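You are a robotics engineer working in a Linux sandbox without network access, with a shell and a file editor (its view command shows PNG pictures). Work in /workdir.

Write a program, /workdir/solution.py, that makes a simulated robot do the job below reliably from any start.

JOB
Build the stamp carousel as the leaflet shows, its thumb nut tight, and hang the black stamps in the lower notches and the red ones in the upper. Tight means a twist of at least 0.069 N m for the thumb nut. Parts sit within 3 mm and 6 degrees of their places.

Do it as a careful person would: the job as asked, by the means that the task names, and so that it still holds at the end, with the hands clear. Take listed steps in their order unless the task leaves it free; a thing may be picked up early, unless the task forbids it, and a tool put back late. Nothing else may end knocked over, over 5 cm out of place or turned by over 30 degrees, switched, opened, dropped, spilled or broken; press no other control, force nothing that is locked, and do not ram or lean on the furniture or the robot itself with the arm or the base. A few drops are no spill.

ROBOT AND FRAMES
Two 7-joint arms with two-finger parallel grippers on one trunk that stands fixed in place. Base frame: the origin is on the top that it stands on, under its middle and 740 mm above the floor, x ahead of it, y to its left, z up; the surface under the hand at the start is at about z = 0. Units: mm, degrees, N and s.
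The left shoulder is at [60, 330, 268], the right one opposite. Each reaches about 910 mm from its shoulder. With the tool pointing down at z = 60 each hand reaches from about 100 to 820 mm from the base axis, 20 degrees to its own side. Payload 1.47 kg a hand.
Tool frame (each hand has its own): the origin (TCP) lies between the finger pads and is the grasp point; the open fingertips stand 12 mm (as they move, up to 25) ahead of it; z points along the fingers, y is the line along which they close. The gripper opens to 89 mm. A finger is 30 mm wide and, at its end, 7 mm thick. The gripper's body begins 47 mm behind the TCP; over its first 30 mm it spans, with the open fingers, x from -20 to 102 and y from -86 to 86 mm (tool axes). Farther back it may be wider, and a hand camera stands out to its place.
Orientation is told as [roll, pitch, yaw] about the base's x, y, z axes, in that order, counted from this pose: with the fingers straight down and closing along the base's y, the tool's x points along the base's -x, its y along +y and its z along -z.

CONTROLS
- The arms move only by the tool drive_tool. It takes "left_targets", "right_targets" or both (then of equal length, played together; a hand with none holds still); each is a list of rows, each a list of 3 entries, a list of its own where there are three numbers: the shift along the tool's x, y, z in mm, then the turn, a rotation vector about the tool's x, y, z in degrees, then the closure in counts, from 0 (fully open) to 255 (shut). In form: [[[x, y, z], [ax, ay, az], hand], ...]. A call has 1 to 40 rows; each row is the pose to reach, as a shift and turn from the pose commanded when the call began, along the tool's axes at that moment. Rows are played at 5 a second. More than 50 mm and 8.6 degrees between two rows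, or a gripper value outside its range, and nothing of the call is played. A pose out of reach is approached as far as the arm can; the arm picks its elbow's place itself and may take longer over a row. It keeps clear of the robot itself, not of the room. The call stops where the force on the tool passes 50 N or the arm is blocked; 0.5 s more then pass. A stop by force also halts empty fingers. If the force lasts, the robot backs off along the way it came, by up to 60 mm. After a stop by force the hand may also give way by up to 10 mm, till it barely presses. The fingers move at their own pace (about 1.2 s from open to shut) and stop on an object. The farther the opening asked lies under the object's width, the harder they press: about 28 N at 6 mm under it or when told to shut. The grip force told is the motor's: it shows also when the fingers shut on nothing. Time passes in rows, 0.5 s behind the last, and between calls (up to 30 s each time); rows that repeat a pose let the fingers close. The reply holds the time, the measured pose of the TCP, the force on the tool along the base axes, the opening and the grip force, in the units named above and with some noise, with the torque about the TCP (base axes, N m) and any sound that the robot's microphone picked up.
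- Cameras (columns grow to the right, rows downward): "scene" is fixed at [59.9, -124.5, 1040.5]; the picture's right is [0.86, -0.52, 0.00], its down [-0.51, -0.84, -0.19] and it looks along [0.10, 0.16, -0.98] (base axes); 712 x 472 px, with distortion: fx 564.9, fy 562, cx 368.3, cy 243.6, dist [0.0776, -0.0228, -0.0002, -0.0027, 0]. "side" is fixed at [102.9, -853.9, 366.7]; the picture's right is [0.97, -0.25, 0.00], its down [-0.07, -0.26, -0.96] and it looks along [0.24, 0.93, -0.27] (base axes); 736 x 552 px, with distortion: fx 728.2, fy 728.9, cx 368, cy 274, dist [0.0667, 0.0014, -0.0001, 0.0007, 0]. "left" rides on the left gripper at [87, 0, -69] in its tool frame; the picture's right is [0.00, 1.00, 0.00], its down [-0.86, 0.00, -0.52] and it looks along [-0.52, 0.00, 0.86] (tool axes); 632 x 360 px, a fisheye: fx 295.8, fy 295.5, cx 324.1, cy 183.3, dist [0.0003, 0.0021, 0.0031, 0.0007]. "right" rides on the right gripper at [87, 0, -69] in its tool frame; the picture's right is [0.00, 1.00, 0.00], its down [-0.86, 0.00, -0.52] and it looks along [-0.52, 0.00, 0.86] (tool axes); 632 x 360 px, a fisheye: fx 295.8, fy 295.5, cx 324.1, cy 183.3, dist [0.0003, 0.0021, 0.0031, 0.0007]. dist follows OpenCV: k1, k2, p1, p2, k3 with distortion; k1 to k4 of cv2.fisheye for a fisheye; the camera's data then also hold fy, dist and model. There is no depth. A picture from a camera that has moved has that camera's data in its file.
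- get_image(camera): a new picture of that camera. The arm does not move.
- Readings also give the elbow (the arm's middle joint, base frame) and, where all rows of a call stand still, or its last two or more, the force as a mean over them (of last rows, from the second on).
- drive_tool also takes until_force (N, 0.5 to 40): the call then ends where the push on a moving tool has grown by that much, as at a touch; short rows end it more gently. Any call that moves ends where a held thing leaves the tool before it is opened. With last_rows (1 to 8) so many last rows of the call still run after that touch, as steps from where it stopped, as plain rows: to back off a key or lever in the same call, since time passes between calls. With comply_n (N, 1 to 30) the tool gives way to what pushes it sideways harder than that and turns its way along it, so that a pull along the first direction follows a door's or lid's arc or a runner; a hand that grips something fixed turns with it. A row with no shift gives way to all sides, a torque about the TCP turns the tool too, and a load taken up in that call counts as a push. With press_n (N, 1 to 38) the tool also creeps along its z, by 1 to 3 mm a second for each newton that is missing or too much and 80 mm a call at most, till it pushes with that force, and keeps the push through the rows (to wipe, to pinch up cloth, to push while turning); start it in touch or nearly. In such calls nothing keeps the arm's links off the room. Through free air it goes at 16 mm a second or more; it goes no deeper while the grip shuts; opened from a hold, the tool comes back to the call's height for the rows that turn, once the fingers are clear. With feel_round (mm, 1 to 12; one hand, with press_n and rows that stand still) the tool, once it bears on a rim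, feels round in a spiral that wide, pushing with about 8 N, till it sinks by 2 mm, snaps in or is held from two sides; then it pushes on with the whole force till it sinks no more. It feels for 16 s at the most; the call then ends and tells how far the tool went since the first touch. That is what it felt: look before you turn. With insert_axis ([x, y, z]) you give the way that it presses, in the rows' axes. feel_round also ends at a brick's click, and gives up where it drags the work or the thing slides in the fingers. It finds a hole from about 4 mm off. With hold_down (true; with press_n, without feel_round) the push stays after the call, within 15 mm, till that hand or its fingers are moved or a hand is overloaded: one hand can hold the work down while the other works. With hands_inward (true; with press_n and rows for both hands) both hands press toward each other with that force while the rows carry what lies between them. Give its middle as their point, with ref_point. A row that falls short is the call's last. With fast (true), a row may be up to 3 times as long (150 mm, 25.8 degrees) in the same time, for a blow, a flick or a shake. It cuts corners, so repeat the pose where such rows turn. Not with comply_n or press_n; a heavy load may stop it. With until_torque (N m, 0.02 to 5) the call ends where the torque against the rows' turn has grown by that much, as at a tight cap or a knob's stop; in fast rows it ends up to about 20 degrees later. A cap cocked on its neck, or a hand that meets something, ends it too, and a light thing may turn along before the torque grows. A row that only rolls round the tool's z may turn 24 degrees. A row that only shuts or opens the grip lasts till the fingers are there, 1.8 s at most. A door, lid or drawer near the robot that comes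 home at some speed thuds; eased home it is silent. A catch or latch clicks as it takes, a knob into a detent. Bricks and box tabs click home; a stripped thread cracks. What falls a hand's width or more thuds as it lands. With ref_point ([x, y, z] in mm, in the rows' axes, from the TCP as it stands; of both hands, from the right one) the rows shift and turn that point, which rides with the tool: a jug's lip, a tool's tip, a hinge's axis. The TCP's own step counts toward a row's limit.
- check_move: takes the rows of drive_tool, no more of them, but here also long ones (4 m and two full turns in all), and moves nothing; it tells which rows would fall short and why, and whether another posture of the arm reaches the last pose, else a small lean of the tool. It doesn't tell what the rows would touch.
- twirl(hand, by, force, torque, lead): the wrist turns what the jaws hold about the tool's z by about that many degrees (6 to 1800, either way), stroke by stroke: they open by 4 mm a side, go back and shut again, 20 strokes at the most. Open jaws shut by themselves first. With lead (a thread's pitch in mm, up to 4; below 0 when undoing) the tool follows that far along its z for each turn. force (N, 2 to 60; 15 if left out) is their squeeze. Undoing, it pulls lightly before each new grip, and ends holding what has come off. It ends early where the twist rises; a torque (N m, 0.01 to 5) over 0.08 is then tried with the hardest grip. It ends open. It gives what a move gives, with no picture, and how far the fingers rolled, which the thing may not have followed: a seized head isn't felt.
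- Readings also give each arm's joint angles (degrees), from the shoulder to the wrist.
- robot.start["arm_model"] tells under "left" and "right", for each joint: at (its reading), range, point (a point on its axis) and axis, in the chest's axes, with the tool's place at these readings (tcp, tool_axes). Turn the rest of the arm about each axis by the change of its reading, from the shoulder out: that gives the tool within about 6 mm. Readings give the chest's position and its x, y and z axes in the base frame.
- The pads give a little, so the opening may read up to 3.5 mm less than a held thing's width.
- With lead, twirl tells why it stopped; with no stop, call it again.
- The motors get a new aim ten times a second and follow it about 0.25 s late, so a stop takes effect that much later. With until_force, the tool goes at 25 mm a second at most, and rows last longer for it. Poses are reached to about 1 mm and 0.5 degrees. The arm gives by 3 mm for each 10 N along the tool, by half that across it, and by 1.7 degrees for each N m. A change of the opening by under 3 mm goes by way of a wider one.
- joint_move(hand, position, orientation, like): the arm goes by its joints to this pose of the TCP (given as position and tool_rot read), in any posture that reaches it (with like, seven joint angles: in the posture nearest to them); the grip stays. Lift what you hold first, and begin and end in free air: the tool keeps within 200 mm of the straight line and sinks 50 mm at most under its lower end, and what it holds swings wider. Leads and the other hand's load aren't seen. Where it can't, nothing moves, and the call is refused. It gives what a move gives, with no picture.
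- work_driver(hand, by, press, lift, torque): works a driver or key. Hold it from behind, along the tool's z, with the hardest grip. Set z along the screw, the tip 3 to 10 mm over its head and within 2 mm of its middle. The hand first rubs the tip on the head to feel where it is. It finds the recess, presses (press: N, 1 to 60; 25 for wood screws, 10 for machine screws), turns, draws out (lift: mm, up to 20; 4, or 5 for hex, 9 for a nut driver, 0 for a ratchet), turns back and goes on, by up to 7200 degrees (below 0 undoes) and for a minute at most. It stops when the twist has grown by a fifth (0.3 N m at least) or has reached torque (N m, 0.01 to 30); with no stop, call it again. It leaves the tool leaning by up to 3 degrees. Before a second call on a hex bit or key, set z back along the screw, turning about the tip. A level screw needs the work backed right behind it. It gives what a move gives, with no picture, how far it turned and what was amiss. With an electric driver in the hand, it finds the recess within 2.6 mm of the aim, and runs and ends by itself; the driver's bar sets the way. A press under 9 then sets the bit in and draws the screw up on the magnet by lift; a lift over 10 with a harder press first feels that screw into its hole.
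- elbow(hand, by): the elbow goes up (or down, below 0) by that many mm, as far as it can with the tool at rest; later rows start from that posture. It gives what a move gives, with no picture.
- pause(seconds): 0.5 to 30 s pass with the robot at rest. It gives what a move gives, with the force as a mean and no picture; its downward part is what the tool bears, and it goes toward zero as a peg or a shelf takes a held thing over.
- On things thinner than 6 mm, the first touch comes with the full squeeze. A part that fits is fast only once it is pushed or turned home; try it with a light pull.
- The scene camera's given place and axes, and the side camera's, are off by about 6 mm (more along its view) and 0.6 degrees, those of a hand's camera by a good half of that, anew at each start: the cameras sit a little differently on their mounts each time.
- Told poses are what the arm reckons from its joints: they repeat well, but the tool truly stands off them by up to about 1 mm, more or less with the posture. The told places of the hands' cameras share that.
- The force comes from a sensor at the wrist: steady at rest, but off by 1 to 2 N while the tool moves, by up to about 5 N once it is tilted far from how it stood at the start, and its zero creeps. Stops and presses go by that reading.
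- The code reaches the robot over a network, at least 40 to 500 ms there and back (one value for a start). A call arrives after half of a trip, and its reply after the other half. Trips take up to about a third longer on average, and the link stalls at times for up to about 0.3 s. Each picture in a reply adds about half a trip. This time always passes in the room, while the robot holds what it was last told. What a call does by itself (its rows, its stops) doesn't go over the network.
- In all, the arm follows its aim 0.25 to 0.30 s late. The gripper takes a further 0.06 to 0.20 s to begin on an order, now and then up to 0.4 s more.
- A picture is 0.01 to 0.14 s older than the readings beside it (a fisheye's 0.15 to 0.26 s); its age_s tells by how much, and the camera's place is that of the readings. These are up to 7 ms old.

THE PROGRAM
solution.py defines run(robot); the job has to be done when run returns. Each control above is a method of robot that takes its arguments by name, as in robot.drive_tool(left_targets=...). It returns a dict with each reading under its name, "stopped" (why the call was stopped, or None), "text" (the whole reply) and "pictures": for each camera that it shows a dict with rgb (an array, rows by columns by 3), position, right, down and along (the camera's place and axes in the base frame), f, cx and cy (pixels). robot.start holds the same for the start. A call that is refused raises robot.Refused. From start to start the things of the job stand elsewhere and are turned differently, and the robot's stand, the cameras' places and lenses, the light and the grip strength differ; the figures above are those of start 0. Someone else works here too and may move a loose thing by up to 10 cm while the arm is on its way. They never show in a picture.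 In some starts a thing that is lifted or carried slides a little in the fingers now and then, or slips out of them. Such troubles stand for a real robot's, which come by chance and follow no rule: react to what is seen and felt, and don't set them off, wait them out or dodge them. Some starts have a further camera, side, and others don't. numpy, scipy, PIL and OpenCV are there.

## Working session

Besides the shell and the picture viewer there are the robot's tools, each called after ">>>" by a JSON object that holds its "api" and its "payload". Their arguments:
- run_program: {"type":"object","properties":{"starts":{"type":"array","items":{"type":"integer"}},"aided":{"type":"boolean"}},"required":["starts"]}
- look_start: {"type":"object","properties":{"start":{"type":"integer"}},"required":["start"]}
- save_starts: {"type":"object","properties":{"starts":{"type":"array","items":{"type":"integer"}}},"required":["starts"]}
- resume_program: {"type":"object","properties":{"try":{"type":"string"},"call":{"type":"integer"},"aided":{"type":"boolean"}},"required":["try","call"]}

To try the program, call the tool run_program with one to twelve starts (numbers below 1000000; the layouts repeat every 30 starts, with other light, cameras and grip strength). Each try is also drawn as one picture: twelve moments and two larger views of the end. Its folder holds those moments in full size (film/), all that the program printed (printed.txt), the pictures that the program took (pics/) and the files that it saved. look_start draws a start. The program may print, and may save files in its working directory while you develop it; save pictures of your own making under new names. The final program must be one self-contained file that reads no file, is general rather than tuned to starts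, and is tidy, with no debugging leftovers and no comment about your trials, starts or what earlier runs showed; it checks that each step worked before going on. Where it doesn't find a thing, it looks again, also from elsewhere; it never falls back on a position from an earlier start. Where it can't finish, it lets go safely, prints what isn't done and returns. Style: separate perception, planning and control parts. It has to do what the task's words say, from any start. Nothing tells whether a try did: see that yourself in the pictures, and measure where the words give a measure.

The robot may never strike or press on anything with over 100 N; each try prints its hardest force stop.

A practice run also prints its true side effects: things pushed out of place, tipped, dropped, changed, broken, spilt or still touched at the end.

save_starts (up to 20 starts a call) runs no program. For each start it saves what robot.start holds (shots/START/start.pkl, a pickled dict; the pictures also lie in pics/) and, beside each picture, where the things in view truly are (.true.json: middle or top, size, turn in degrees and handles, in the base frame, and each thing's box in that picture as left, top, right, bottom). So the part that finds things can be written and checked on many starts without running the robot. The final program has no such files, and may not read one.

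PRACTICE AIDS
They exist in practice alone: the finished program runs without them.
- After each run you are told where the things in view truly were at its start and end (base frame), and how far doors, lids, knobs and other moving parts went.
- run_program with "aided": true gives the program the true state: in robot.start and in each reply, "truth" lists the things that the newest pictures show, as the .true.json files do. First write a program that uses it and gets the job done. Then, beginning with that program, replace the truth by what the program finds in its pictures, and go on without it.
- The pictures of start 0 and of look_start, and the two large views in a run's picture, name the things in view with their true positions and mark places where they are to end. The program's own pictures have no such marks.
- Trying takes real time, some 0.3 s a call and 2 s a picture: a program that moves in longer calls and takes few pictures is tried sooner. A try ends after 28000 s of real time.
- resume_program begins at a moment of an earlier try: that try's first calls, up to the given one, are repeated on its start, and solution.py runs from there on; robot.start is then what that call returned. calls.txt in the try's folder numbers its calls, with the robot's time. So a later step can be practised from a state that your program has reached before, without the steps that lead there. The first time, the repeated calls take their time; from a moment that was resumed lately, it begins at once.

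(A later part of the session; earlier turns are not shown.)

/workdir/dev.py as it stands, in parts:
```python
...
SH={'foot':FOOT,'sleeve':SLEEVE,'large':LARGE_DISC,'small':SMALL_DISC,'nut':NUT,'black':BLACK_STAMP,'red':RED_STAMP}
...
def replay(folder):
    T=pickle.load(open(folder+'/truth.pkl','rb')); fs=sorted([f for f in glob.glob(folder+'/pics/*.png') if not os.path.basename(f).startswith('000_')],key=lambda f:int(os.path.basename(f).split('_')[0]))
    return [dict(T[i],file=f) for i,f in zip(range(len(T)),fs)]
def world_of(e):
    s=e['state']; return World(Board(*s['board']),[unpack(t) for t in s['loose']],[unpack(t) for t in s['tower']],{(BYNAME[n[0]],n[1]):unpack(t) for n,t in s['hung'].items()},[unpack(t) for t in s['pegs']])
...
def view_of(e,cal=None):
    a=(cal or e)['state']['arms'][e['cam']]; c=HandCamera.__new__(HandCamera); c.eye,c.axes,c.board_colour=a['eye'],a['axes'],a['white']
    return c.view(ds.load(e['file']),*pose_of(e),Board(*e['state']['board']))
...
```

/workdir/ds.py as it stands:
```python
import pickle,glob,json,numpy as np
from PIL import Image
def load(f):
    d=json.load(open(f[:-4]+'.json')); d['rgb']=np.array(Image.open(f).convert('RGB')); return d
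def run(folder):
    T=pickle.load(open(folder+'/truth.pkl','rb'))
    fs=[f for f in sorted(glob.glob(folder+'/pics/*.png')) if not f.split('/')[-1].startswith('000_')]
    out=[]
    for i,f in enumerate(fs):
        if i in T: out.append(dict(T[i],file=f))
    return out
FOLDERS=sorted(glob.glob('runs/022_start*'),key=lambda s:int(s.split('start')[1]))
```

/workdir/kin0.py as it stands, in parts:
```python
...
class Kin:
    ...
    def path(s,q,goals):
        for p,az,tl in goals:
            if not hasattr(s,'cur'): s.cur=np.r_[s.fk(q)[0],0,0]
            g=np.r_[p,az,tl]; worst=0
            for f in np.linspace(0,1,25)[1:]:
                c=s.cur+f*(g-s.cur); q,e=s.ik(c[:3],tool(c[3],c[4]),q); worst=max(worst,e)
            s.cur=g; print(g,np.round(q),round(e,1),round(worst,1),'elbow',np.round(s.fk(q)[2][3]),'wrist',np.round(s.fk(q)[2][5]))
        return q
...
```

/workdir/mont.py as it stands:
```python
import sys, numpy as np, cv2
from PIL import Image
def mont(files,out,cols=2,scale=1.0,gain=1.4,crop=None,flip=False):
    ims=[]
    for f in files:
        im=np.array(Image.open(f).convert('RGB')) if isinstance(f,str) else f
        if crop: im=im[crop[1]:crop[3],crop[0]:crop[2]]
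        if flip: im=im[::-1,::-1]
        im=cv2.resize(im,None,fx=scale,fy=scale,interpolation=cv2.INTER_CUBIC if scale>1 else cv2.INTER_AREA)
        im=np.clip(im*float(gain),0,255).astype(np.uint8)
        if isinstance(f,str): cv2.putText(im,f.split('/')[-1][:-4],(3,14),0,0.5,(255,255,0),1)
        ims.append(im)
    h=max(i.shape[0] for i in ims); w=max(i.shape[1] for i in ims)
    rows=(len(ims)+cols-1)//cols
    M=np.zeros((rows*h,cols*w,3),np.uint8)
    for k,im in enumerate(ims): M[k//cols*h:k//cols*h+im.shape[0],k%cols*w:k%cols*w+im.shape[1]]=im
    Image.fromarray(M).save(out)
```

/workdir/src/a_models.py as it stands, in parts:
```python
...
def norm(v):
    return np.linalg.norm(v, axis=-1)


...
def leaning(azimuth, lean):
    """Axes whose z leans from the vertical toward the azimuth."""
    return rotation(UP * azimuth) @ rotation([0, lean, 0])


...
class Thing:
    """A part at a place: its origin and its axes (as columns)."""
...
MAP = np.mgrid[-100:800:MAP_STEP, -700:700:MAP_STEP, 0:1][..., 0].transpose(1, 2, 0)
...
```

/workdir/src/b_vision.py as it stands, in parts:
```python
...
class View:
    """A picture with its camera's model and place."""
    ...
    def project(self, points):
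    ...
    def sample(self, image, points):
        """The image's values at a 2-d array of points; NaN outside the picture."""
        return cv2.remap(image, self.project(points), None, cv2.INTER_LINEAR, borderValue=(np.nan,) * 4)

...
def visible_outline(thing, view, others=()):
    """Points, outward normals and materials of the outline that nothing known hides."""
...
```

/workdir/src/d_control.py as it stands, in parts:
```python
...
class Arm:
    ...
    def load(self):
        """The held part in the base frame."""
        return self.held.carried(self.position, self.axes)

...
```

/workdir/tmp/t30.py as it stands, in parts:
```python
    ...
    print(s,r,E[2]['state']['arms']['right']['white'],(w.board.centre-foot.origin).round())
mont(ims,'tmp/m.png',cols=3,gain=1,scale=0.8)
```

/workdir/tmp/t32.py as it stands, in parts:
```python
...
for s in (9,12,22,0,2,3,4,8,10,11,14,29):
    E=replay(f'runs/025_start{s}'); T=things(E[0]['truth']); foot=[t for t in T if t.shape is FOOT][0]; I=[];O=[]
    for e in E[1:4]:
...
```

```bash
cd /workdir && for s in 0 29 11; do echo "=== $s"; grep -E "^FAULT|> choose|> find|> truth|^Setback|^Stop|^Not done" runs/025_start$s/log.txt | cut -c1-220 | head -42; done
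```

```text
=== 0
FAULT mode stack
  > choose sleeve 356,93,40 lean 0 az 0 az 250 tilt 40 h 47 open 45  way 0,0,40
FAULT drop sleeve stack>travel 6
Setback: the sleeve slipped out of the fingers.
  > find TAKEN 0.66 283,120,19 sleev e=0.7,1.8,2.6 l104/90
  > find left  0.66 283,120,19 sleev e=0.8,1.8,2.9 l104/90
  > find left  0.66 283,120,19 sleev e=0.6,1.9,2.7 l104/90
  > find left  0.60 280,118,14 sleev e=-2.0,-0.0,-1.7 l104/90
  > truth [('space', [282.0, 118.0, 16.0], 90, -123.0)]
  > choose sleeve 162,284,40 lean 0 az 0 az 175 tilt 40 h 47 open 45  way 0,0,40
  > choose large disc 295,230,17 lean 0 az 0 az 240 tilt 35 h 12 open 45  way 0,0,40
FAULT drop large disc stack>lower_onto_post 2
Setback: the large disc slipped out of the fingers.
  > find left  0.56 280,116,16 sleev e=-1.9,-1.9,0.3 l104/90
  > find left  0.56 281,116,15 sleev e=-1.5,-1.6,-0.9 l104/90
  > find left  0.52 282,121,12 sleev e=0.4,2.9,-3.7 l82/90
  > choose sleeve 271,-16,142 lean 0 az 0 az 250 tilt 40 h 47 open 45  way 0,0,40
  > find left  0.54 280,115,17 sleev e=-2.1,-2.9,1.1 l105/90
  > find left  0.51 283,119,15 sleev e=1.5,1.3,-0.5 l98/90
  > find TAKEN 0.64 298,7,100 sleev e=27.4,22.7,40.9 l100/0
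  > find left  0.63 298,9,100 sleev e=26.9,25.0,41.0 l100/0
  > truth [('space', [282.0, 118.0, 16.0], 90, -123.0)]
  > choose sleeve 298,7,100 lean 100 az 14 None
  > choose sleeve 298,7,100 lean 100 az 14 az 14 tilt 0 h 47 open 89 MAKESHIFT way 0,0,40
Setback: the sleeve is not where it was.
  > find left  0.60 186,136,21 sleev e=-96.1,17.8,5.0 l73/90
  > find left  0.53 280,115,18 sleev e=-2.3,-2.7,2.0 l103/90
  > choose sleeve 271,-16,142 lean 0 az 0 az 250 tilt 40 h 47 open 45  way 0,0,40
  > find left  0.55 280,116,17 sleev e=-1.8,-2.2,1.3 l103/90
  > find left  0.52 283,118,16 sleev e=1.2,0.4,-0.3 l91/90
  > find left  0.63 298,7,100 sleev e=26.7,23.0,41.1 l102/0
  > find TAKEN 0.63 297,-62,98 sleev e=26.2,-45.8,39.2 l96/0
  > truth [('space', [282.0, 118.0, 16.0], 90, -123.0)]
  > choose sleeve 297,-62,98 lean 96 az 15 None
  > choose sleeve 297,-62,98 lean 96 az 15 az 195 tilt 0 h 47 open 89 MAKESHIFT way 48,-85,6
Setback: something is in the way of the sleeve.
  > find left  0.53 281,118,13 sleev e=-1.3,-0.3,-2.7 l109/90
  > find left  0.51 280,124,6 sleev e=-2.3,5.7,-9.8 l98/90
  > find left  0.61 302,-6,101 sleev e=30.7,11.3,42.0 l104/0
  > find left  0.58 292,-43,100 sleev e=20.6,-25.9,41.1 l105/0
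  > find left  0.52 72,310,9 sleev e=-210.3,191.6,-7.1 l87/90
  > find left  0.52 84,314,9 sleev e=-197.8,195.9,-7.1 l86/90
=== 29
FAULT mode stack
  > choose sleeve 374,83,40 lean 0 az 0 az 250 tilt 40 h 47 open 45  way 0,0,40
FAULT drop sleeve stack>travel 11
Setback: the sleeve slipped out of the fingers.
  > find left  0.51 243,125,20 sleev e=-37.6,144.8,-38.8 l86/0
  > choose sleeve 281,-20,58 lean 0 az 0 az 250 tilt 40 h 47 open 45  way 0,0,40
  > truth []
  > choose large disc 322,223,17 lean 0 az 0 az 240 tilt 35 h 12 open 45  way 0,0,40
Setback: the large disc is not where it was.
  > find TAKEN 0.96 301,244,17 large e=-0.7,0.1,-0.3 y0.1
  > find left  0.96 301,244,17 large e=-0.7,0.1,-0.3 y0.1
  > find left  0.96 301,244,17 large e=-0.7,0.1,-0.3 y0.1
  > find left  0.96 301,244,17 large e=-0.7,0.1,-0.3 y0.1
  > find left  0.96 301,244,17 large e=-0.7,0.1,-0.3 y0.1
  > find left  0.96 301,244,17 large e=-0.7,0.1,-0.3 y0.1
  > find left  0.96 301,244,17 large e=-0.7,0.1,-0.3 y0.1
  > find left  0.96 301,244,17 large e=-0.7,0.1,-0.2 y0.1
  > find left  0.96 301,244,17 large e=-0.7,0.1,0.0 y0.1
  > truth []
  > choose large disc 301,244,17 lean 0 az 0 az 240 tilt 35 h 12 open 45  way 0,0,40
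  > choose sleeve 194,286,40 lean 0 az 0 az 235 tilt 40 h 47 open 45  way 0,0,40
FAULT drop sleeve stack>travel 3
Setback: the sleeve slipped out of the fingers.
  > find TAKEN 0.77 280,-21,216 sleev e=-0.6,0.1,156.7 l89/0
  > find left  0.62 281,-21,201 sleev e=-0.5,0.3,142.1 l91/0
  > find left  0.61 57,276,8 sleev e=-90.1,44.0,-5.8 l82/101
  > find left  0.59 58,291,8 sleev e=-89.4,59.4,-6.1 l81/101
  > find left  0.58 56,385,8 sleev e=-91.3,153.4,-6.3 l86/101
  > find left  0.58 59,270,7 sleev e=-87.9,38.1,-7.3 l78/101
  > find left  0.53 62,299,9 sleev e=-85.3,67.3,-5.2 l81/101
  > find left  0.51 75,254,8 sleev e=-72.1,21.7,-5.7 l79/101
  > truth [('space', [147.0, 232.0, 14.0], 101, -107.0)]
  > choose sleeve 280,-21,216 lean 89 az 153 None
  > choose sleeve 280,-21,216 lean 89 az 153 az 153 tilt -49 h 47 open 45  way 0,0,40
Setback: the sleeve is not where it was.
  > find left  0.60 292,-76,105 sleev e=11.0,-54.9,46.5 l90/0
  > find left  0.59 298,-80,103 sleev e=16.9,-59.0,44.3 l86/0
  > find left  0.59 272,-72,103 sleev e=-8.7,-51.4,43.6 l88/0
  > find left  0.58 289,-75,105 sleev e=8.4,-54.3,45.7 l88/0
  > find left  0.51 278,-70,105 sleev e=-3.2,-49.0,45.7 l93/0
  > choose sleeve 282,-20,142 lean 0 az 0 az 250 tilt 40 h 47 open 45  way 0,0,40
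  > find left  0.56 282,-20,200 sleev e=0.8,1.5,141.0 l86/0
=== 11
FAULT mode stack
  > choose sleeve 390,91,40 lean 0 az 0 az 250 tilt 40 h 47 open 45  way 0,0,40
FAULT drop sleeve stack>travel 6
Setback: the sleeve slipped out of the fingers.
  > find TAKEN 0.80 408,91,40 sleev e=9.5,0.7,-3.5 l0/18
  > truth [('space', [399.0, 90.0, 44.0], 18, -78.0)]
  > choose sleeve 408,91,40 lean 0 az 0 az 250 tilt 40 h 47 open 45  way 0,0,40
Setback: the sleeve does not go onto the post.
  > find TAKEN 0.90 261,-235,41 black e=-0.2,-0.4,-0.4
  > find TAKEN 0.69 468,-211,32 sleev e=125.2,23.7,16.5 l0/90
  > truth [('space', [343.0, -235.0, 16.0], 90, -21.0)]
  > choose sleeve 468,-211,32 lean 0 az 0 az 295 tilt 40 h 47 open 45  way 0,0,40
Setback: the sleeve is not where it was.
  > find left  0.57 346,-237,17 sleev e=3.4,-2.0,1.0 l90/90
  > find left  0.57 346,-237,17 sleev e=3.5,-2.0,1.0 l90/90
  > choose sleeve 303,-11,58 lean 0 az 0 az 250 tilt 40 h 47 open 45  way 0,0,40
  > find left  0.68 468,-212,32 sleev e=125.3,23.4,16.5 l0/90
  > find left  0.51 299,168,13 sleev e=94.0,-121.9,-28.2 l101/0
  > find left  0.58 263,231,13 sleev e=58.2,-59.4,-27.7 l106/0
  > find left  0.60 220,87,40 sleev e=14.6,-202.6,-0.5
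  > find left  0.55 372,168,13 sleev e=166.5,-122.4,-27.5 l107/0
  > find left  0.50 320,213,21 sleev e=114.8,-77.0,-20.1 l92/0
  > find TAKEN 0.66 106,360,9 sleev e=-99.4,69.6,-31.8 l84/0
  > find left  0.64 106,360,10 sleev e=-99.0,69.9,-31.5 l85/0
  > find left  0.61 94,353,9 sleev e=-110.8,62.8,-31.8 l84/0
  > find left  0.58 57,284,9 sleev e=-148.3,-5.9,-32.0 l84/0
  > find left  0.52 60,294,9 sleev e=-144.5,4.2,-31.9 l80/0
  > find left  0.50 91,349,9 sleev e=-113.6,59.0,-31.9 l83/0
  > truth [('space', [343.0, -235.0, 16.0], 90, -21.0)]
  > choose sleeve 205,290,40 lean 0 az 0 az 220 tilt 40 h 47 open 45  way 0,0,40
FAULT drop sleeve stack>travel 0
Setback: the sleeve slipped out of the fingers.
  > find TAKEN 0.84 191,313,40 sleev e=-7.7,11.8,-4.5 l0/26
  > find left  0.64 86,336,8 sleev e=-113.2,35.4,-37.0 l80/26
  > find left  0.61 93,350,9 sleev e=-105.7,48.8,-36.2 l79/26
  > find left  0.58 58,271,7 sleev e=-141.0,-29.6,-38.4 l82/26
  > find left  0.58 61,265,8 sleev e=-137.6,-36.2,-37.5 l81/26
  > find left  0.51 57,290,8 sleev e=-141.7,-11.1,-37.3 l83/26
  > truth [('space', [343.0, -235.0, 16.0], 90, -21.0), ('space', [199.0, 301.0, 45.0], 26, -86.0)]
  > choose sleeve 191,313,40 lean 0 az 0 az 220 tilt 40 h 47 open 45  way 0,0,40
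Setback: the fingers did not find the sleeve.
  > find TAKEN 0.67 57,384,9 sleev e=-94.4,101.3,-4.1 l84/99
```

```bash
cd /workdir && export OMP_NUM_THREADS=1 && cat >> dev.py <<'EOF'
def truthing(t):
    """thing from truth incl. tilted; lean azimuth guessed from yaw"""
    s=[v for k,v in SH.items() if k in t['name']][0]
    ax=leaning(t['yaw'],t['tilt']); return Thing(s,np.array(t['centre'],float)-ax[:,2]*s.height/2,ax)
def crop(v,p,half=50,size=240,W=(),gain=1.3):
    u=v.project(np.array(p,float)); r=max(12,int(half*v.focal[0]/norm(np.array(p)-v.eye))); sc=size/(2*r)
    M=np.array([[sc,0,size/2-sc*u[0]],[0,sc,size/2-sc*u[1]]]); im=cv2.warpAffine(np.clip(v.rgb*gain,0,255).astype(np.uint8),M,(size,size),flags=cv2.INTER_CUBIC)
    col=[(0,255,0),(255,0,255),(0,255,255),(0,0,255),(255,255,0),(255,255,255),(255,128,0),(0,128,255)]
    for t in W:
        P,N,Mt=visible_outline(t,v,[o for o in W if o is not t])
        for q,m in zip(v.project(P)@M[:,:2].T+M[:,2],Mt):
            if abs(q).max()<5000: cv2.circle(im,tuple((q*16).astype(int)),10,col[m],-1,cv2.LINE_AA,4)
    return im
def visible(v,p,m=25):
    u=v.project(np.array(p,float)); h,w=v.rgb.shape[:2]
    return m<u[0]<w-m and m<u[1]<h-m and not v.blocked[int(u[1]),int(u[0])] and ((np.array(p)-v.eye)@v.axes)[2]>0
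EOF
cat > tmp/t33.py <<'EOF'
import sys; sys.path.insert(0,"."); from dev import *
ims=[]
for s in (0,29,11):
    E=replay(f'runs/025_start{s}'); seen={}
    for i,e in enumerate(E[8:],8):
        for t in e['truth'] or []:
            if 'sleeve' in t['name'] and t['tilt']>5:
                k=tuple(np.round(np.array(t['centre'])/5))
                v=view_of(e); d=norm(v.eye-t['centre'])
                if visible(v,t['centre']) and d<420 and len(seen.setdefault(k,[]))<6 and all(norm(v.eye-x)>30 for x in seen[k]):
                    seen[k].append(v.eye); im=crop(v,t['centre'],55,200); cv2.putText(im,f"{s}:{i} t{t['tilt']} d{d:.0f}",(2,12),0,.4,(255,255,0)); ims.append(im)
    print(s,[(np.array(k)*5,len(x)) for k,x in seen.items()])
mont(ims,'tmp/m.png',cols=8,gain=1,scale=1); print(len(ims))
EOF
python3 tmp/t33.py
```

```text
0 [(array([280., 120.,  15.]), 6)]
29 [(array([145., 230.,  15.]), 6)]
11 [(array([400.,  90.,  45.]), 5), (array([295., -30., 285.]), 1), (array([295., -30., 235.]), 1), (array([295., -25., 225.]), 1), (array([295., -30., 225.]), 1), (array([ 345., -235.,   15.]), 6), (array([200., 300.,  45.]), 4), (array([150., 285.,  15.]), 3)]
34
```

View /workdir/tmp/m.png

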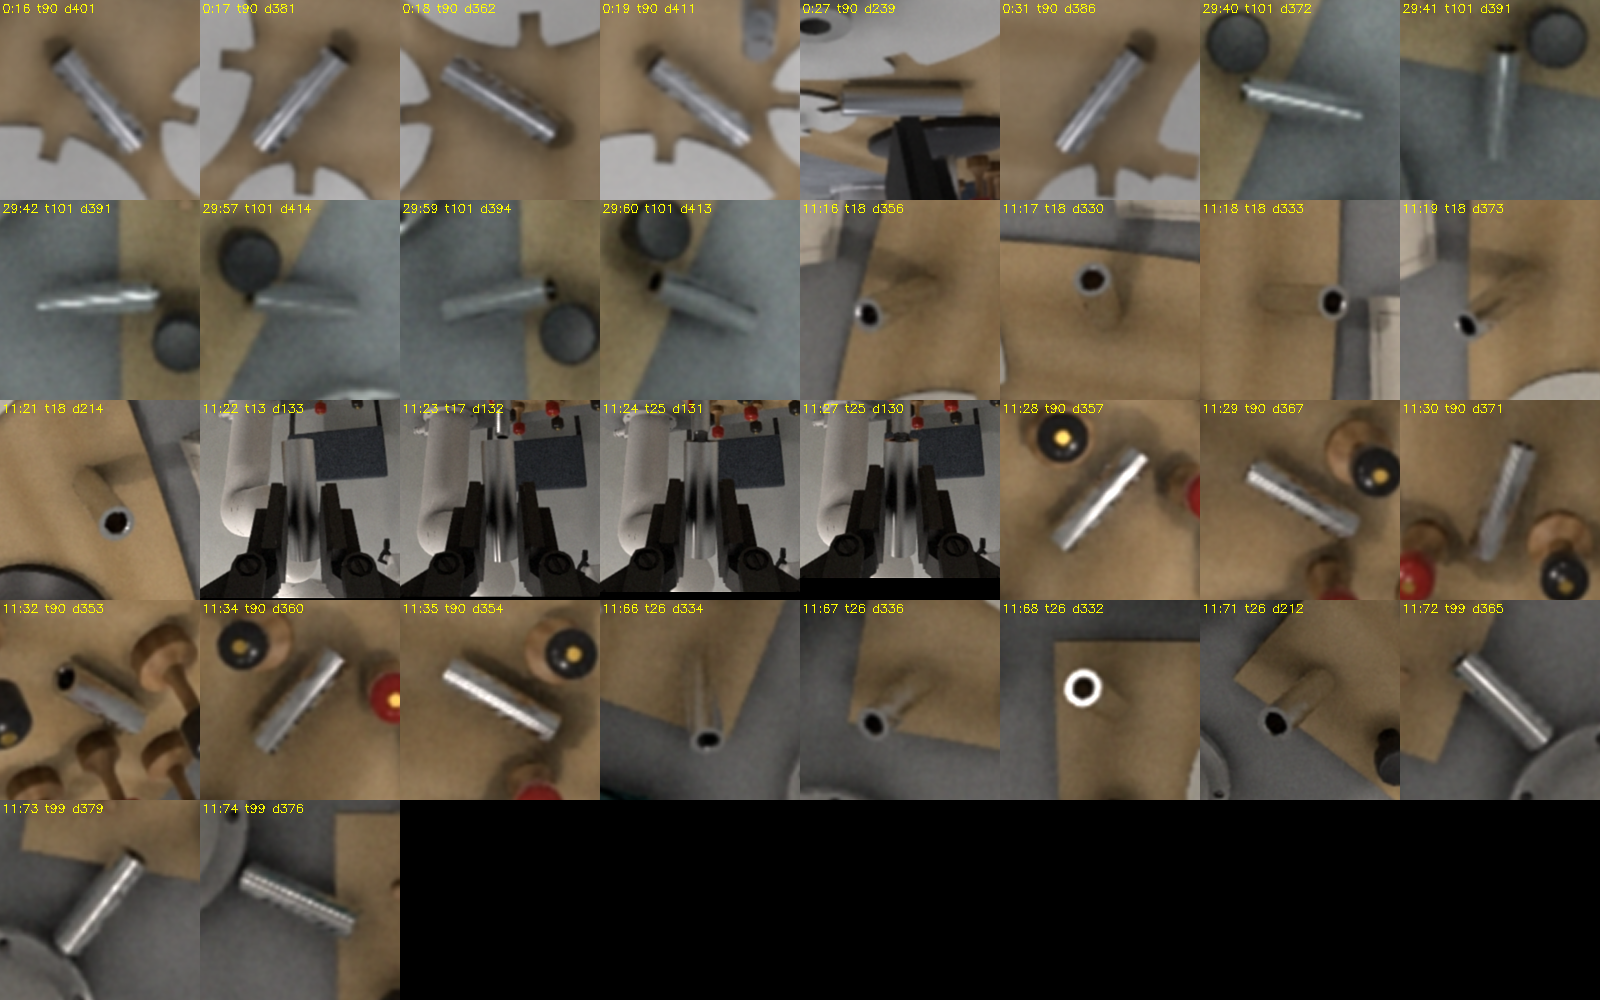

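```bash
cd /workdir && for s in 2 3 4 8; do echo "=== $s"; grep -E "^FAULT|> choose.*(lean [1-9]|None)|> find TAKEN|> truth|^Setback|^Stop|^Not done" runs/025_start$s/log.txt | sed 's/\.0//g; s/  > //; s/ stamp//; s/Setback: /!/' | uniq | cut -c1-150 | head -38; done
```

```text
=== 2
FAULT modes
FAULT drop black hang>travel 7
!the black slipped out of the fingers.
find TAKEN 0.66 483,-32,14 black e=-0,0.2,-0.7 l102/97
truth [('black', [483, -32, 15], 97, -29)]
FAULT drop black hang>slide_home 2
!the black slipped out of the fingers.
find TAKEN 0.64 455,50,17 black e=-0.2,0.8,-1.6 l107/106
truth [('black', [455, 49, 19], 106, -64), ('black', [483, -32, 15], 97, -29)]
FAULT drop black hang>travel 11
!the black slipped out of the fingers.
find TAKEN 0.64 115,30,13 black e=-0.8,-0.1,-1.9 l95/97
truth [('black', [116, 30, 15], 97, 38), ('black', [455, 49, 19], 106, -64), ('black', [484, -32, 15], 97, -35)]
choose black 455,50,17 lean 107 az 33 None
choose black 455,50,17 lean 107 az 33 az -147 tilt 0 h 33 open 45 MAKESHIFT way 0,0,40
find TAKEN 0.83 365,197,21 black e=0,0.5,-2.4 l96/97
truth [('black', [116, 30, 15], 97, 38), ('black', [365, 197, 23], 97, -57), ('black', [484, -32, 15], 97, -35)]
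choose black 482,-33,16 lean 101 az 77 None
choose black 482,-33,16 lean 101 az 77 az -283 tilt 25 h 6 open 45 MAKESHIFT way 0,0,40
!the black is not where it was.
truth [('black', [116, 30, 15], 97, 38), ('black', [365, 197, 23], 97, -57), ('black', [484, -32, 15], 97, -35)]
choose black 484,-32,15 lean 97 az 79 None
!neither hand can take the black.
truth [('black', [116, 30, 15], 97, 38), ('black', [365, 197, 23], 97, -57), ('black', [484, -32, 15], 97, -35)]
choose black 484,-32,14 lean 97 az 79 None
!neither hand can take the black.
find TAKEN 0.82 485,-33,14 black e=0.8,-0.6,-1.2 l97/97
truth [('black', [116, 30, 15], 97, 38), ('black', [365, 197, 23], 97, -57), ('black', [484, -32, 15], 97, -35)]
choose black 485,-33,14 lean 97 az 79 None
!neither hand can take the black.
truth [('black', [116, 30, 15], 97, 38), ('black', [365, 197, 23], 97, -57), ('black', [484, -32, 15], 97, -35)]
choose black 485,-33,14 lean 97 az 79 None
!neither hand can take the black.
truth [('black', [116, 30, 15], 97, 38), ('black', [365, 197, 23], 97, -57), ('black', [484, -32, 15], 97, -35)]
choose black 485,-33,14 lean 97 az 79 None
!neither hand can take the black.
truth [('black', [116, 30, 15], 97, 38), ('black', [365, 197, 23], 97, -57), ('black', [484, -32, 15], 97, -35)]
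choose black 485,-33,14 lean 97 az 79 None
=== 3
FAULT modes
!the black is not where it was.
find TAKEN 0.71 372,-196,41 black e=0.2,-0.9,-0.4
truth []
FAULT drop black hang>travel 6
!the black slipped out of the fingers.
find TAKEN 0.71 340,-96,19 red s e=-0.4,-0.9,-1.6 l94/91
find TAKEN 0.69 256,-171,21 black e=-1.9,-1.4,-1.7 l98/97
truth [('black', [258, -170, 23], 97, -42), ('red r', [340, -95, 21], 91, -47)]
FAULT drop black hang>travel 2
!the black slipped out of the fingers.
find TAKEN 0.81 372,-196,41 black e=-0.7,-0.6,-0.4
truth [('black', [258, -170, 23], 97, -42), ('red r', [340, -95, 21], 91, -47)]
FAULT drop black hang>travel 1
!the black slipped out of the fingers.
find TAKEN 0.75 221,-262,41 black e=-0.4,-0.5,-0.4
truth [('black', [258, -170, 23], 97, -42), ('red r', [340, -95, 21], 91, -47)]
!the black slipped out of the fingers.
find TAKEN 0.76 180,38,41 black e=0,-0.5,-0.4
truth [('black', [258, -170, 23], 97, -42), ('red r', [340, -95, 21], 91, -47)]
FAULT drop black hang>travel 10
!the black slipped out of the fingers.
find TAKEN 0.62 167,-149,18 black e=0.3,-0.7,-0.8 l88/88
truth [('black', [258, -170, 23], 97, -42), ('black', [167, -148, 19], 88, -62), ('red r', [340, -95, 21], 91, -47)]
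choose black 257,-173,20 lean 98 az -136 None
choose black 257,-173,20 lean 98 az -136 az -136 tilt 0 h 56 open 45  way 0,0,40
find TAKEN 0.74 248,178,20 black e=-0.2,-0.1,-2.8 l94/97
truth [('black', [248, 178, 23], 97, 65), ('black', [167, -148, 19], 88, -62), ('red r', [340, -95, 21], 91, -47)]
choose black 167,-149,18 lean 88 az 28 None
choose black 167,-149,18 lean 88 az 28 az 28 tilt 0 h 56 open 45  way 0,0,40
find TAKEN 0.74 399,-312,21 black e=-0.8,-0,-2.5 l96/97
truth [('black', [248, 178, 23], 97, 65), ('black', [400, -312, 23], 97, -120), ('red r', [340, -95, 21], 91, -47)]
choose black 248,178,20 lean 94 az -30 None
choose black 248,178,20 lean 94 az -30 az -30 tilt -52 h 56 open 45  way 0,0,40
find TAKEN 0.73 267,179,41 black e=0.6,0,-0.4
truth [('black', [400, -312, 23], 97, -120), ('red r', [341, -95, 21], 91, -47)]
choose black 399,-312,21 lean 96 az -31 None
choose black 399,-312,21 lean 96 az -31 az -31 tilt -54 h 56 open 45  way 0,0,40
=== 4
FAULT modes
FAULT drop black hang>travel 4
!the black slipped out of the fingers.
find TAKEN 0.78 394,-93,41 black e=-0.2,-0.7,-0.4
truth []
!the black is not where it was.
find TAKEN 0.88 203,-99,41 black e=-0.1,-0.4,-0.4
truth []
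FAULT drop black hang>travel 8
!the black slipped out of the fingers.
find TAKEN 0.80 351,-133,20 red s e=-0.2,-0.3,-1.3 l91/91
find TAKEN 0.69 262,-164,22 black e=-0.5,0.1,-1.4 l98/97
truth [('black', [263, -164, 23], 97, -65), ('red r', [351, -133, 21], 91, -73)]
FAULT drop black hang>travel 3
!the black slipped out of the fingers.
find TAKEN 0.88 389,-259,41 black e=-0.1,-0.4,-0.4
truth [('black', [263, -164, 23], 97, -65), ('red r', [351, -133, 21], 91, -73)]
FAULT drop black hang>travel 12
!the black slipped out of the fingers.
find TAKEN 0.76 67,-125,14 black e=0.3,-0,-1 l98/97
truth [('black', [263, -164, 23], 97, -65), ('black', [67, -125, 15], 97, -85), ('red r', [351, -133, 21], 91, -73)]
choose black 262,-164,22 lean 98 az -160 None
choose black 262,-164,22 lean 98 az -160 az -160 tilt 0 h 56 open 89 MAKESHIFT way 0,0,40
find TAKEN 0.77 260,172,22 black e=-0.3,-0.2,-1.5 l100/97
truth [('black', [260, 172, 23], 97, -66), ('black', [67, -125, 15], 97, -85), ('red r', [351, -133, 21], 91, -73)]
choose black 260,172,22 lean 100 az -160 None
choose black 260,172,22 lean 100 az -160 az -160 tilt 0 h 56 open 45  way 0,0,40
find TAKEN 0.88 261,172,22 black e=0,-0.6,-0.9 l96/97
truth [('black', [261, 173, 23], 97, 65), ('black', [67, -125, 15], 97, -85), ('red r', [351, -133, 21], 91, -73)]
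choose black 261,172,22 lean 96 az -30 None
choose black 261,172,22 lean 96 az -30 az -210 tilt 0 h 56 open 45  way 0,0,40
find TAKEN 0.88 281,173,22 black e=0.8,0.3,-1.4 l96/97
truth [('black', [280, 173, 23], 97, 65), ('black', [67, -125, 15], 97, -85), ('red r', [351, -133, 21], 91, -73)]
choose black 281,173,22 lean 96 az -30 None
choose black 281,173,22 lean 96 az -30 az -30 tilt -54 h 56 open 45  way 0,0,40
find TAKEN 0.85 301,174,41 black e=0.8,-0.9,-0.4
truth [('black', [67, -125, 15], 97, -85), ('red r', [351, -133, 21], 91, -73)]
FAULT drop black hang>travel 4
=== 8
FAULT modes
FAULT drop black hang>travel 1
!the black slipped out of the fingers.
find TAKEN 0.85 213,-147,41 black e=-0.7,-0.9,-0.4
truth []
FAULT drop black hang>travel 10
!the black slipped out of the fingers.
find TAKEN 0.79 482,41,13 black e=1.4,-1.8,-1.6 l98/97
truth [('black', [481, 43, 15], 97, 81)]
FAULT drop black hang>travel 18
!the black slipped out of the fingers.
find TAKEN 0.64 82,-18,13 black e=-0.2,-1.1,-1.7 l98/97
truth [('black', [82, -17, 15], 97, 117), ('black', [481, 43, 15], 97, 81)]
choose black 82,-18,13 lean 98 az -172 None
!neither hand can take the black.
truth [('black', [82, -17, 15], 97, 117), ('black', [481, 43, 15], 97, 81)]
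choose black 81,-18,12 lean 98 az -172 None
!neither hand can take the black.
truth [('black', [82, -17, 15], 97, 117), ('black', [481, 43, 15], 97, 81)]
choose black 81,-18,12 lean 99 az -172 None
!neither hand can take the black.
truth [('black', [82, -17, 15], 97, 117), ('black', [481, 43, 15], 97, 81)]
choose black 482,41,14 lean 96 az -6 None
choose black 482,41,14 lean 96 az -6 az -6 tilt 0 h 56 open 45  way 0,0,40
find TAKEN 0.80 314,187,22 black e=1.1,-0.8,-1.2 l96/97
truth [('black', [82, -17, 15], 97, 117), ('black', [313, 188, 23], 97, 56)]
choose black 314,187,22 lean 96 az -29 None
choose black 314,187,22 lean 96 az -29 az -29 tilt -54 h 56 open 45  way 0,0,40
find TAKEN 0.80 315,189,41 black e=0.7,-0.8,-0.4
truth [('black', [82, -17, 15], 97, 117)]
FAULT drop red hang>travel 10
!the red slipped out of the fingers.
find TAKEN 0.60 371,-10,41 red s e=4.6,-0.3,-2.4 l0/11
truth [('black', [82, -17, 15], 97, 117), ('red r', [366, -10, 43], 11, -46)]
choose red 371,-10,41 lean 0 az 0 None
find TAKEN 0.94 297,177,41 red s e=0.8,-1.3,-0.4
truth [('black', [82, -17, 15], 97, 117)]
!the red does not go into its notch.
```

```bash
cd /workdir && export OMP_NUM_THREADS=1 && cat > tmp/t34.py <<'EOF'
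import sys; sys.path.insert(0,"."); from dev import *
ims=[]
for s,P in ((2,[(484,-32,15),(116,30,15)]),(8,[(82,-17,15)]),(4,[(67,-125,15)])):
    E=replay(f'runs/025_start{s}')
    for p in P:
        got=[]
        for i,e in enumerate(E[8:],8):
            if any(norm(np.array(t['centre'])-p)<4 for t in e['truth'] or []):
                v=view_of(e); d=norm(v.eye-p)
                if visible(v,p,60) and d<400 and len(got)<4 and all(norm(v.eye-x)>60 for x in got):
                    got.append(v.eye); im=crop(v,p,150,300); cv2.putText(im,f"{s}:{i} eye{v.eye.round()}",(2,12),0,.4,(255,255,0)); ims.append(im)
        ims+=[np.zeros((300,300,3),np.uint8)]*(4-len(got))
mont(ims,'tmp/m.png',cols=4,gain=1,scale=1); print(len(ims))
EOF
python3 tmp/t34.py
```

```text
16
```

View /workdir/tmp/m.png

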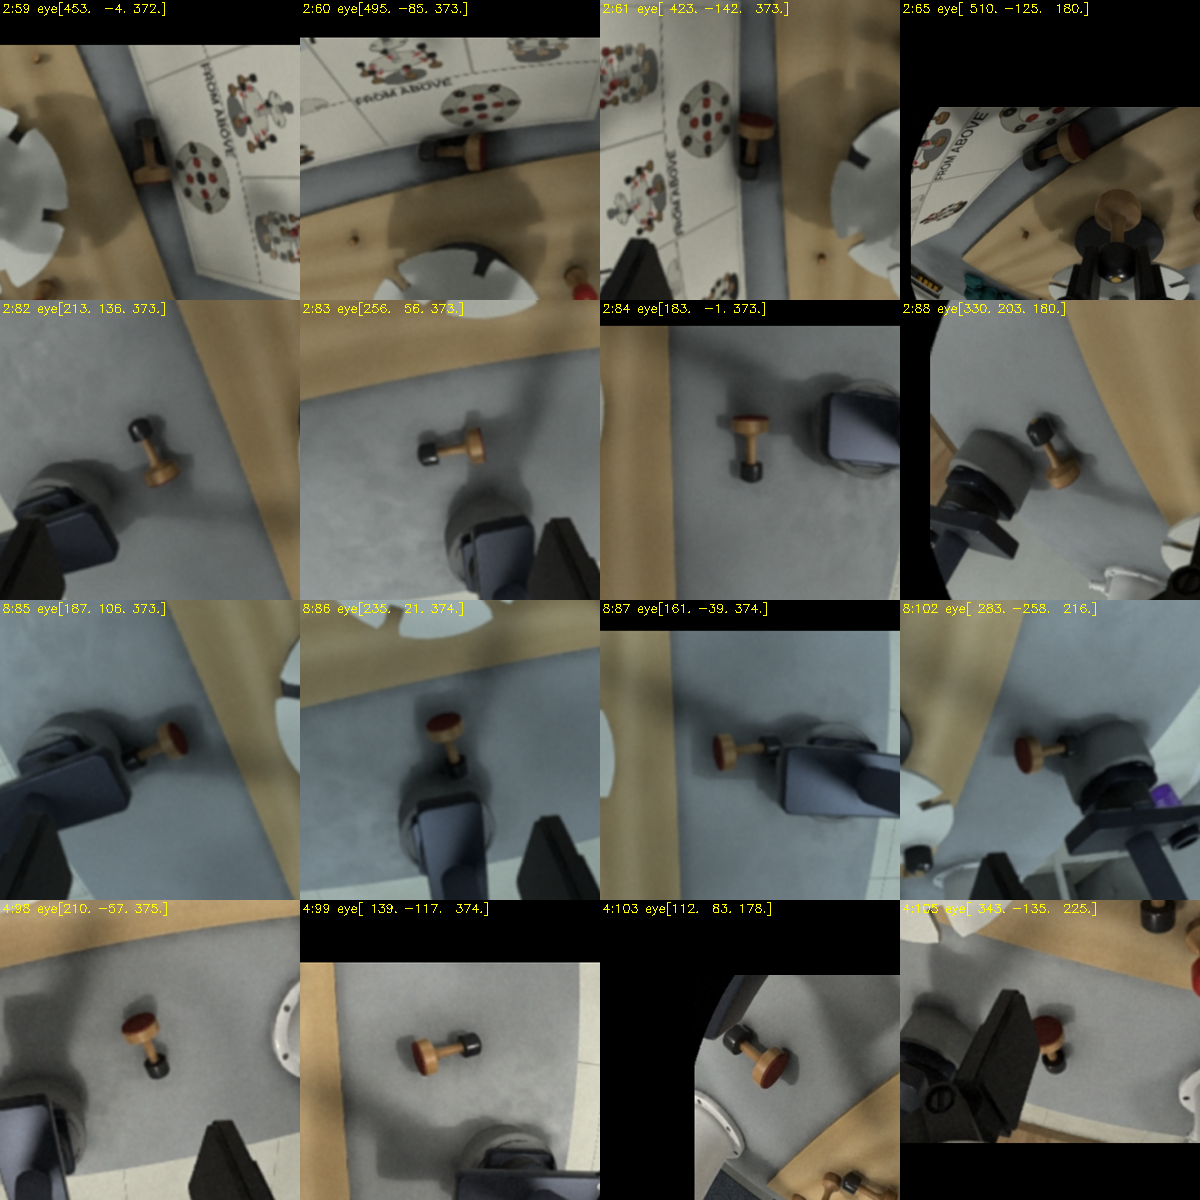

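View /workdir/start0/pics/000_side.png

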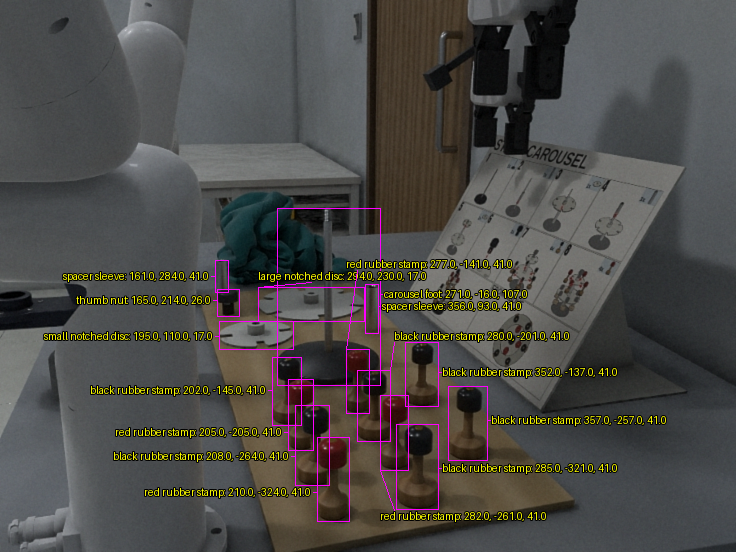

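```bash
cd /workdir && for f in runs/02[2-5]_start*/log.txt; do awk -v f=$f '/FAULT drop/{inj=NR} /left the tool/{ if (NR-inj>3 || inj==0) {print f; print "   ",p2; print "   ",p1; print "   ",$0} } {if($0!~/IMAGE|score|check/){p2=p1;p1=$0}}' $f; done | sed 's/ q [-0-9,]*//; s/ F [-0-9.,]* Tz [-0-9.]*//' | cut -c1-170 | head -60
```

```text
runs/022_start29/log.txt
       INHAND lifted red [ 9.6  0.8 41.9] 1 59 23.6
    r 549.0 213,-19,213 -2,15 e -14.0,-147.5,105.3 a -0.1,-0.2,-72.2 F 0.5,0.4,0.5 T -0.03,0.08,-0.02 g 17.2 0.0 STOP
       >> ['heard: thud', 'stopped in row 17 (right hand): the held thing left the tool; the commanded pose is now the measured one']
runs/022_start29/log.txt
    r 549.0 213,-19,213 -2,15 e -14.0,-147.5,105.3 a -0.1,-0.2,-72.2 F 0.5,0.4,0.5 T -0.03,0.08,-0.02 g 17.2 0.0 STOP
       >> ['heard: thud', 'stopped in row 17 (right hand): the held thing left the tool; the commanded pose is now the measured one']
    !!! stopped in row 17 (right hand): the held thing left the tool; the commanded pose is now the measured one
runs/022_start5/log.txt
       INHAND closed black [ 9.5  0.1 42.8] 0 120 23.6
    r 349.7 364,-141,124 -210,15 e 0.3,0.1,0.1 a 0.0,-0.0,-0.1 F -0.3,-0.4,0.1 T 0.06,-0.04,0.00 g 17.1 0.0 STOP
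       >> ['stopped in row 3 (right hand): the held thing left the tool; the commanded pose is now the measured one']
runs/022_start5/log.txt
    r 349.7 364,-141,124 -210,15 e 0.3,0.1,0.1 a 0.0,-0.0,-0.1 F -0.3,-0.4,0.1 T 0.06,-0.04,0.00 g 17.1 0.0 STOP
       >> ['stopped in row 3 (right hand): the held thing left the tool; the commanded pose is now the measured one']
    !!! stopped in row 3 (right hand): the held thing left the tool; the commanded pose is now the measured one
runs/024_start1/log.txt
    263 403.5 r drive 206.8,222.3,53.8,-214.9,0.0 g 31.6 
    264 404.9 r drive 205.7,222.3,84.2,-214.9,0.0 g 28.0 
    266 406.1 r drive 206.3,223.8,85.6,-214.9,0.1 g 24.4 STOP stopped in row 1 (right hand): the held thing left the tool; the commanded pose is now the measured one
runs/024_start13/log.txt
    565 934.8 r drive 290.1,-326.3,82.2,-180.1,14.9 g 24.0 
    566 936.1 r drive 289.7,-326.5,112.0,-180.0,15.2 g 24.0 
    568 940.8 r drive 274.0,-136.7,136.0,-273.1,14.8 g 16.7 STOP stopped in row 17 (right hand): the held thing left the tool; the commanded pose is now the measured one
runs/025_start22/log.txt
    1099 1607.6 r drive 362.5,-102.6,41.5,-272.5,24.9 g 23.5 
    1100 1608.8 r drive 362.3,-103.5,81.7,-272.7,25.2 g 23.5 
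    1122 1614.3 r drive 343.6,-142.9,81.8,-221.3,24.9 g 16.8 STOP stopped in row 11 (right hand): the held thing left the tool; the commanded pose is now the measured one
runs/025_start3/log.txt
      # sight_load black e=0.1,-0.4,-0.6
    601 1034.1 r drive 178.9,37.5,139.4,-29.1,15.2 g 22.9 
    602 1035.3 r drive until_force=2.5 182.3,35.7,140.1,-29.3,15.0 g 17.1 STOP stopped in row 2 (right hand): the held thing left the tool; the commanded pose is now the 
runs/025_start3/log.txt
    1045 1740.3 r drive 398.6,-315.7,82.4,-180.0,15.3 g 23.9 
    1046 1741.6 r drive 398.7,-315.7,122.4,-180.0,15.3 g 23.9 
    1048 1745.1 r drive 299.4,-144.7,135.9,-258.7,15.2 g 17.7 STOP stopped in row 14 (right hand): the held thing left the tool; the commanded pose is now the measured on
```

```bash
cd /workdir && export OMP_NUM_THREADS=1 && cat > tmp/t35.py <<'EOF'
import sys; sys.path.insert(0,"."); from dev import *
ims=[]
for s in (2,8,4,10):
    E=replay(f'runs/025_start{s}'); v=View(ds.load(E[0]['file'])); b=world_of(E[-1]).board
    im=np.nan_to_num(v.sample(v.rgb,MAP)).clip(0,255); im=cv2.resize((im*1.4).clip(0,255).astype(np.uint8),None,fx=2.2,fy=2.2,interpolation=cv2.INTER_CUBIC)
    m=cv2.resize(b.verge.astype(np.float32),im.shape[1::-1])<0
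    c,_=cv2.findContours(m.astype(np.uint8),cv2.RETR_LIST,cv2.CHAIN_APPROX_NONE); cv2.drawContours(im,c,-1,(0,255,0),1)
    ims.append(im[::-1,::-1].copy())
mont(ims,'tmp/m.png',cols=2,gain=1,scale=1)
EOF
python3 tmp/t35.py
```

```text
(no output)
```

View /workdir/tmp/m.png

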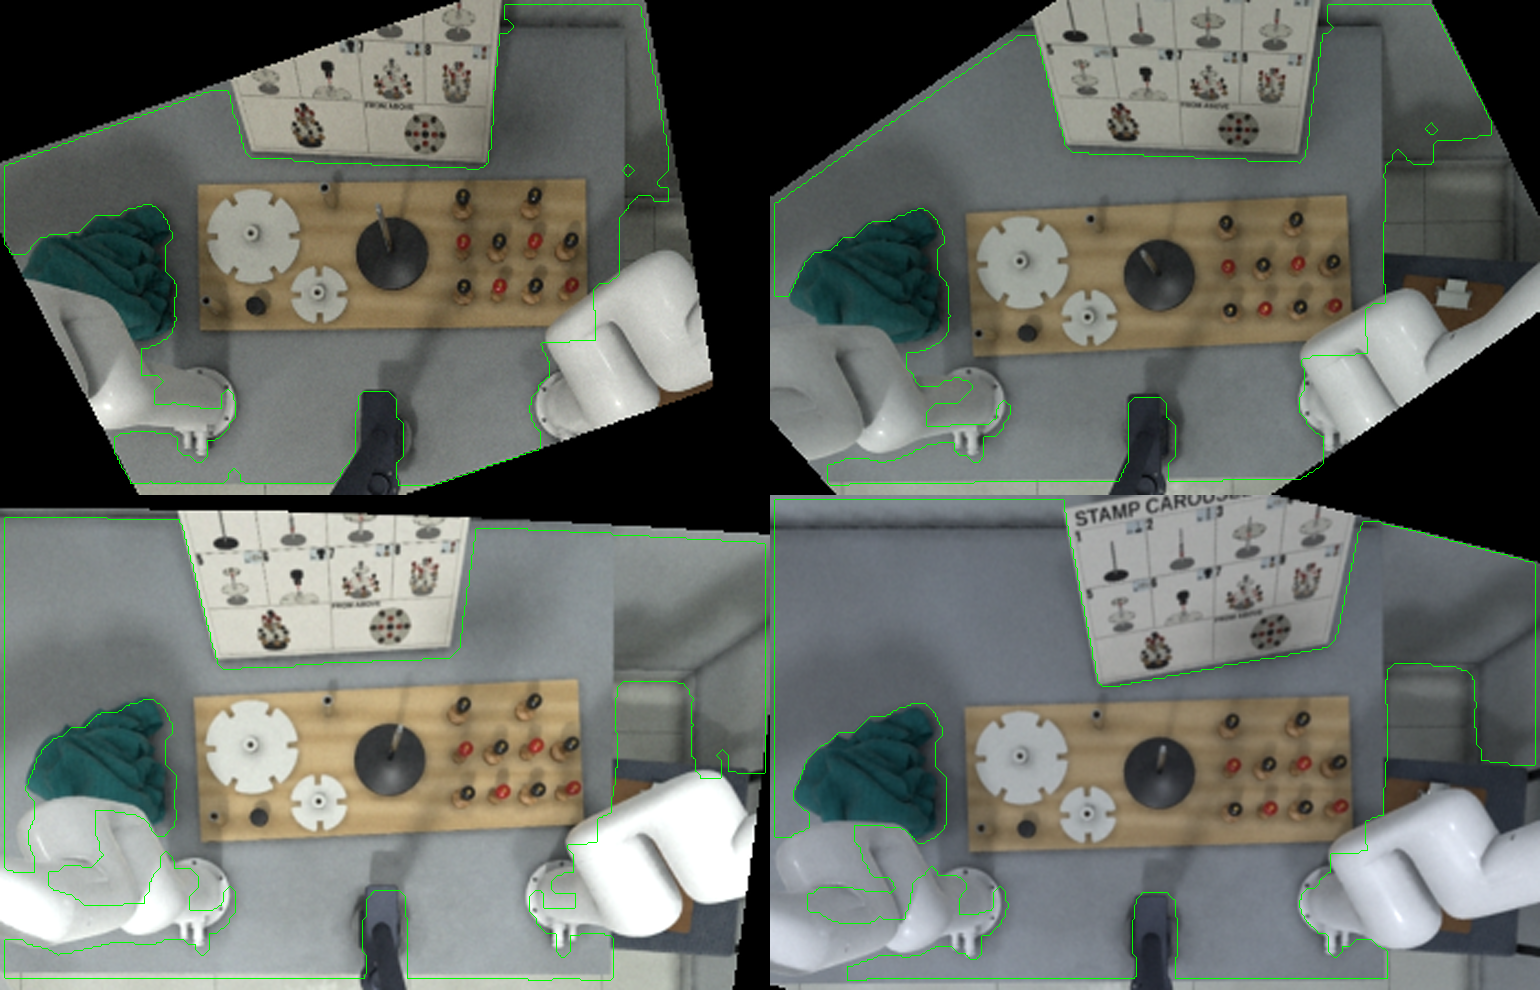

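```bash
cd /workdir && for s in 10 12 14; do echo "=== $s"; grep -E "^FAULT|> choose.*(lean [1-9]|None)|> find TAKEN|^Setback|^Stop|^Not done" runs/025_start$s/log.txt | sed 's/\.0//g; s/  > //; s/ stamp//; s/Setback: /!/' | uniq -c | cut -c5-130 | head -34; done
```

```text
=== 10
  1 FAULT mode stack
  1 FAULT drop large disc stack>travel 13
  1 !the large disc slipped out of the fingers.
  1 FAULT drop small disc stack>travel 2
  1 !the small disc slipped out of the fingers.
  1 find TAKEN 0.96 217,110,16 small e=-0,0.5,-0.9 y0.4
  1 FAULT drop thumb nut stack>lower_onto_post 3
  1 !the thumb nut found nothing to sit on.
  1 find TAKEN 0.72 281,175,25 thumb e=-0.8,0.3,-0.8
  1 FAULT drop black hang>travel 4
  1 !the black slipped out of the fingers.
  1 find TAKEN 0.66 326,-225,21 black e=-1,-1.1,-1.8 l98/97
  1 find TAKEN 0.92 292,165,41 red s e=-0,1.1,-0.4
  1 choose black 326,-225,21 lean 98 az -121 None
  1 choose black 326,-225,21 lean 98 az -121 az -121 tilt 0 h 56 open 45  way 0,0,40
  1 find TAKEN 0.82 383,-183,21 black e=-0,0.5,-2.5 l97/97
  1 choose black 383,-183,21 lean 97 az -30 None
  1 choose black 383,-183,21 lean 97 az -30 az -210 tilt 40 h 56 open 45  way 0,0,40
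 21 !the right hand did not get where it was sent.
  1 Stopping: too much went wrong.
  1 !the right hand did not get where it was sent.
  1 Not done: 1 black(s) not hung; 4 red stamp(s) not hung.
=== 12
  1 FAULT modes
  1 !the parts are not to be seen.
  1 FAULT drop black hang>slide_home 1
  1 !the black slipped out of the fingers.
  1 find TAKEN 0.71 393,-19,21 black e=0.5,-0.7,-1.5 l96/97
  1 FAULT drop black hang>travel 1
  1 !the black slipped out of the fingers.
  1 find TAKEN 0.71 301,-165,19 red s e=0.7,0.1,-2 l94/91
  1 find TAKEN 0.73 328,-281,21 black e=-0.8,-0.3,-2.1 l98/97
  1 choose black 393,-19,21 lean 96 az -88 None
  1 choose black 393,-19,21 lean 96 az -88 az -178 tilt 25 h 33 open 89 MAKESHIFT way 0,0,40
  1 find TAKEN 0.86 318,183,22 black e=0.3,-0.2,-0.6 l98/97
  1 choose black 318,183,22 lean 98 az -89 None
  1 choose black 318,183,22 lean 98 az -89 az -89 tilt 0 h 56 open 45  way 0,0,40
  1 find TAKEN 0.92 320,183,22 black e=0.7,-0,-1.2 l97/97
  1 choose black 320,183,22 lean 97 az -31 None
  1 choose black 320,183,22 lean 97 az -31 az -31 tilt -55 h 56 open 45  way 0,0,40
 22 !the right hand did not get where it was sent.
  1 Stopping: too much went wrong.
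  1 Not done: 2 black(s) not hung; 4 red stamp(s) not hung.
=== 14
  1 FAULT mode stack
  1 FAULT drop large disc stack>lower_onto_post 3
  1 !the large disc slipped out of the fingers.
  1 FAULT drop small disc stack>travel 6
  1 !the small disc slipped out of the fingers.
  1 find TAKEN 0.91 274,70,17 small e=-0.1,-1.2,-6 y0.5 l0/7
  1 choose small disc 274,70,17 lean 0 az 0 None
  1 !neither hand can take the small disc.
  1 choose small disc 274,69,17 lean 0 az 0 None
  1 !neither hand can take the small disc.
  1 choose small disc 274,69,17 lean 0 az 0 None
  1 !neither hand can take the small disc.
  1 choose small disc 274,70,17 lean 0 az 0 None
  1 !neither hand can take the small disc.
  1 choose small disc 274,69,17 lean 0 az 0 None
  1 !neither hand can take the small disc.
  1 find TAKEN 0.54 300,-21,221 small e=25.6,-92.4,197.6 y13.3 l20/7
  1 choose small disc 300,-21,221 lean 20 az 155 None
  1 choose small disc 300,-21,221 lean 20 az 155 az 155 tilt -15 h 13 open 45  way 0,0,40
  1 !the small disc is not where it was.
  1 find TAKEN 0.91 274,70,17 small e=0.2,-1.5,-6 y0.3 l0/7
  1 choose small disc 274,70,17 lean 0 az 0 None
  1 !neither hand can take the small disc.
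  1 Stopping: the small disc is not to be found.
  1 Not done: the small disc is not on the post; the thumb nut is not on the post; the thumb nut is not tight; 6 black(s) not 
```

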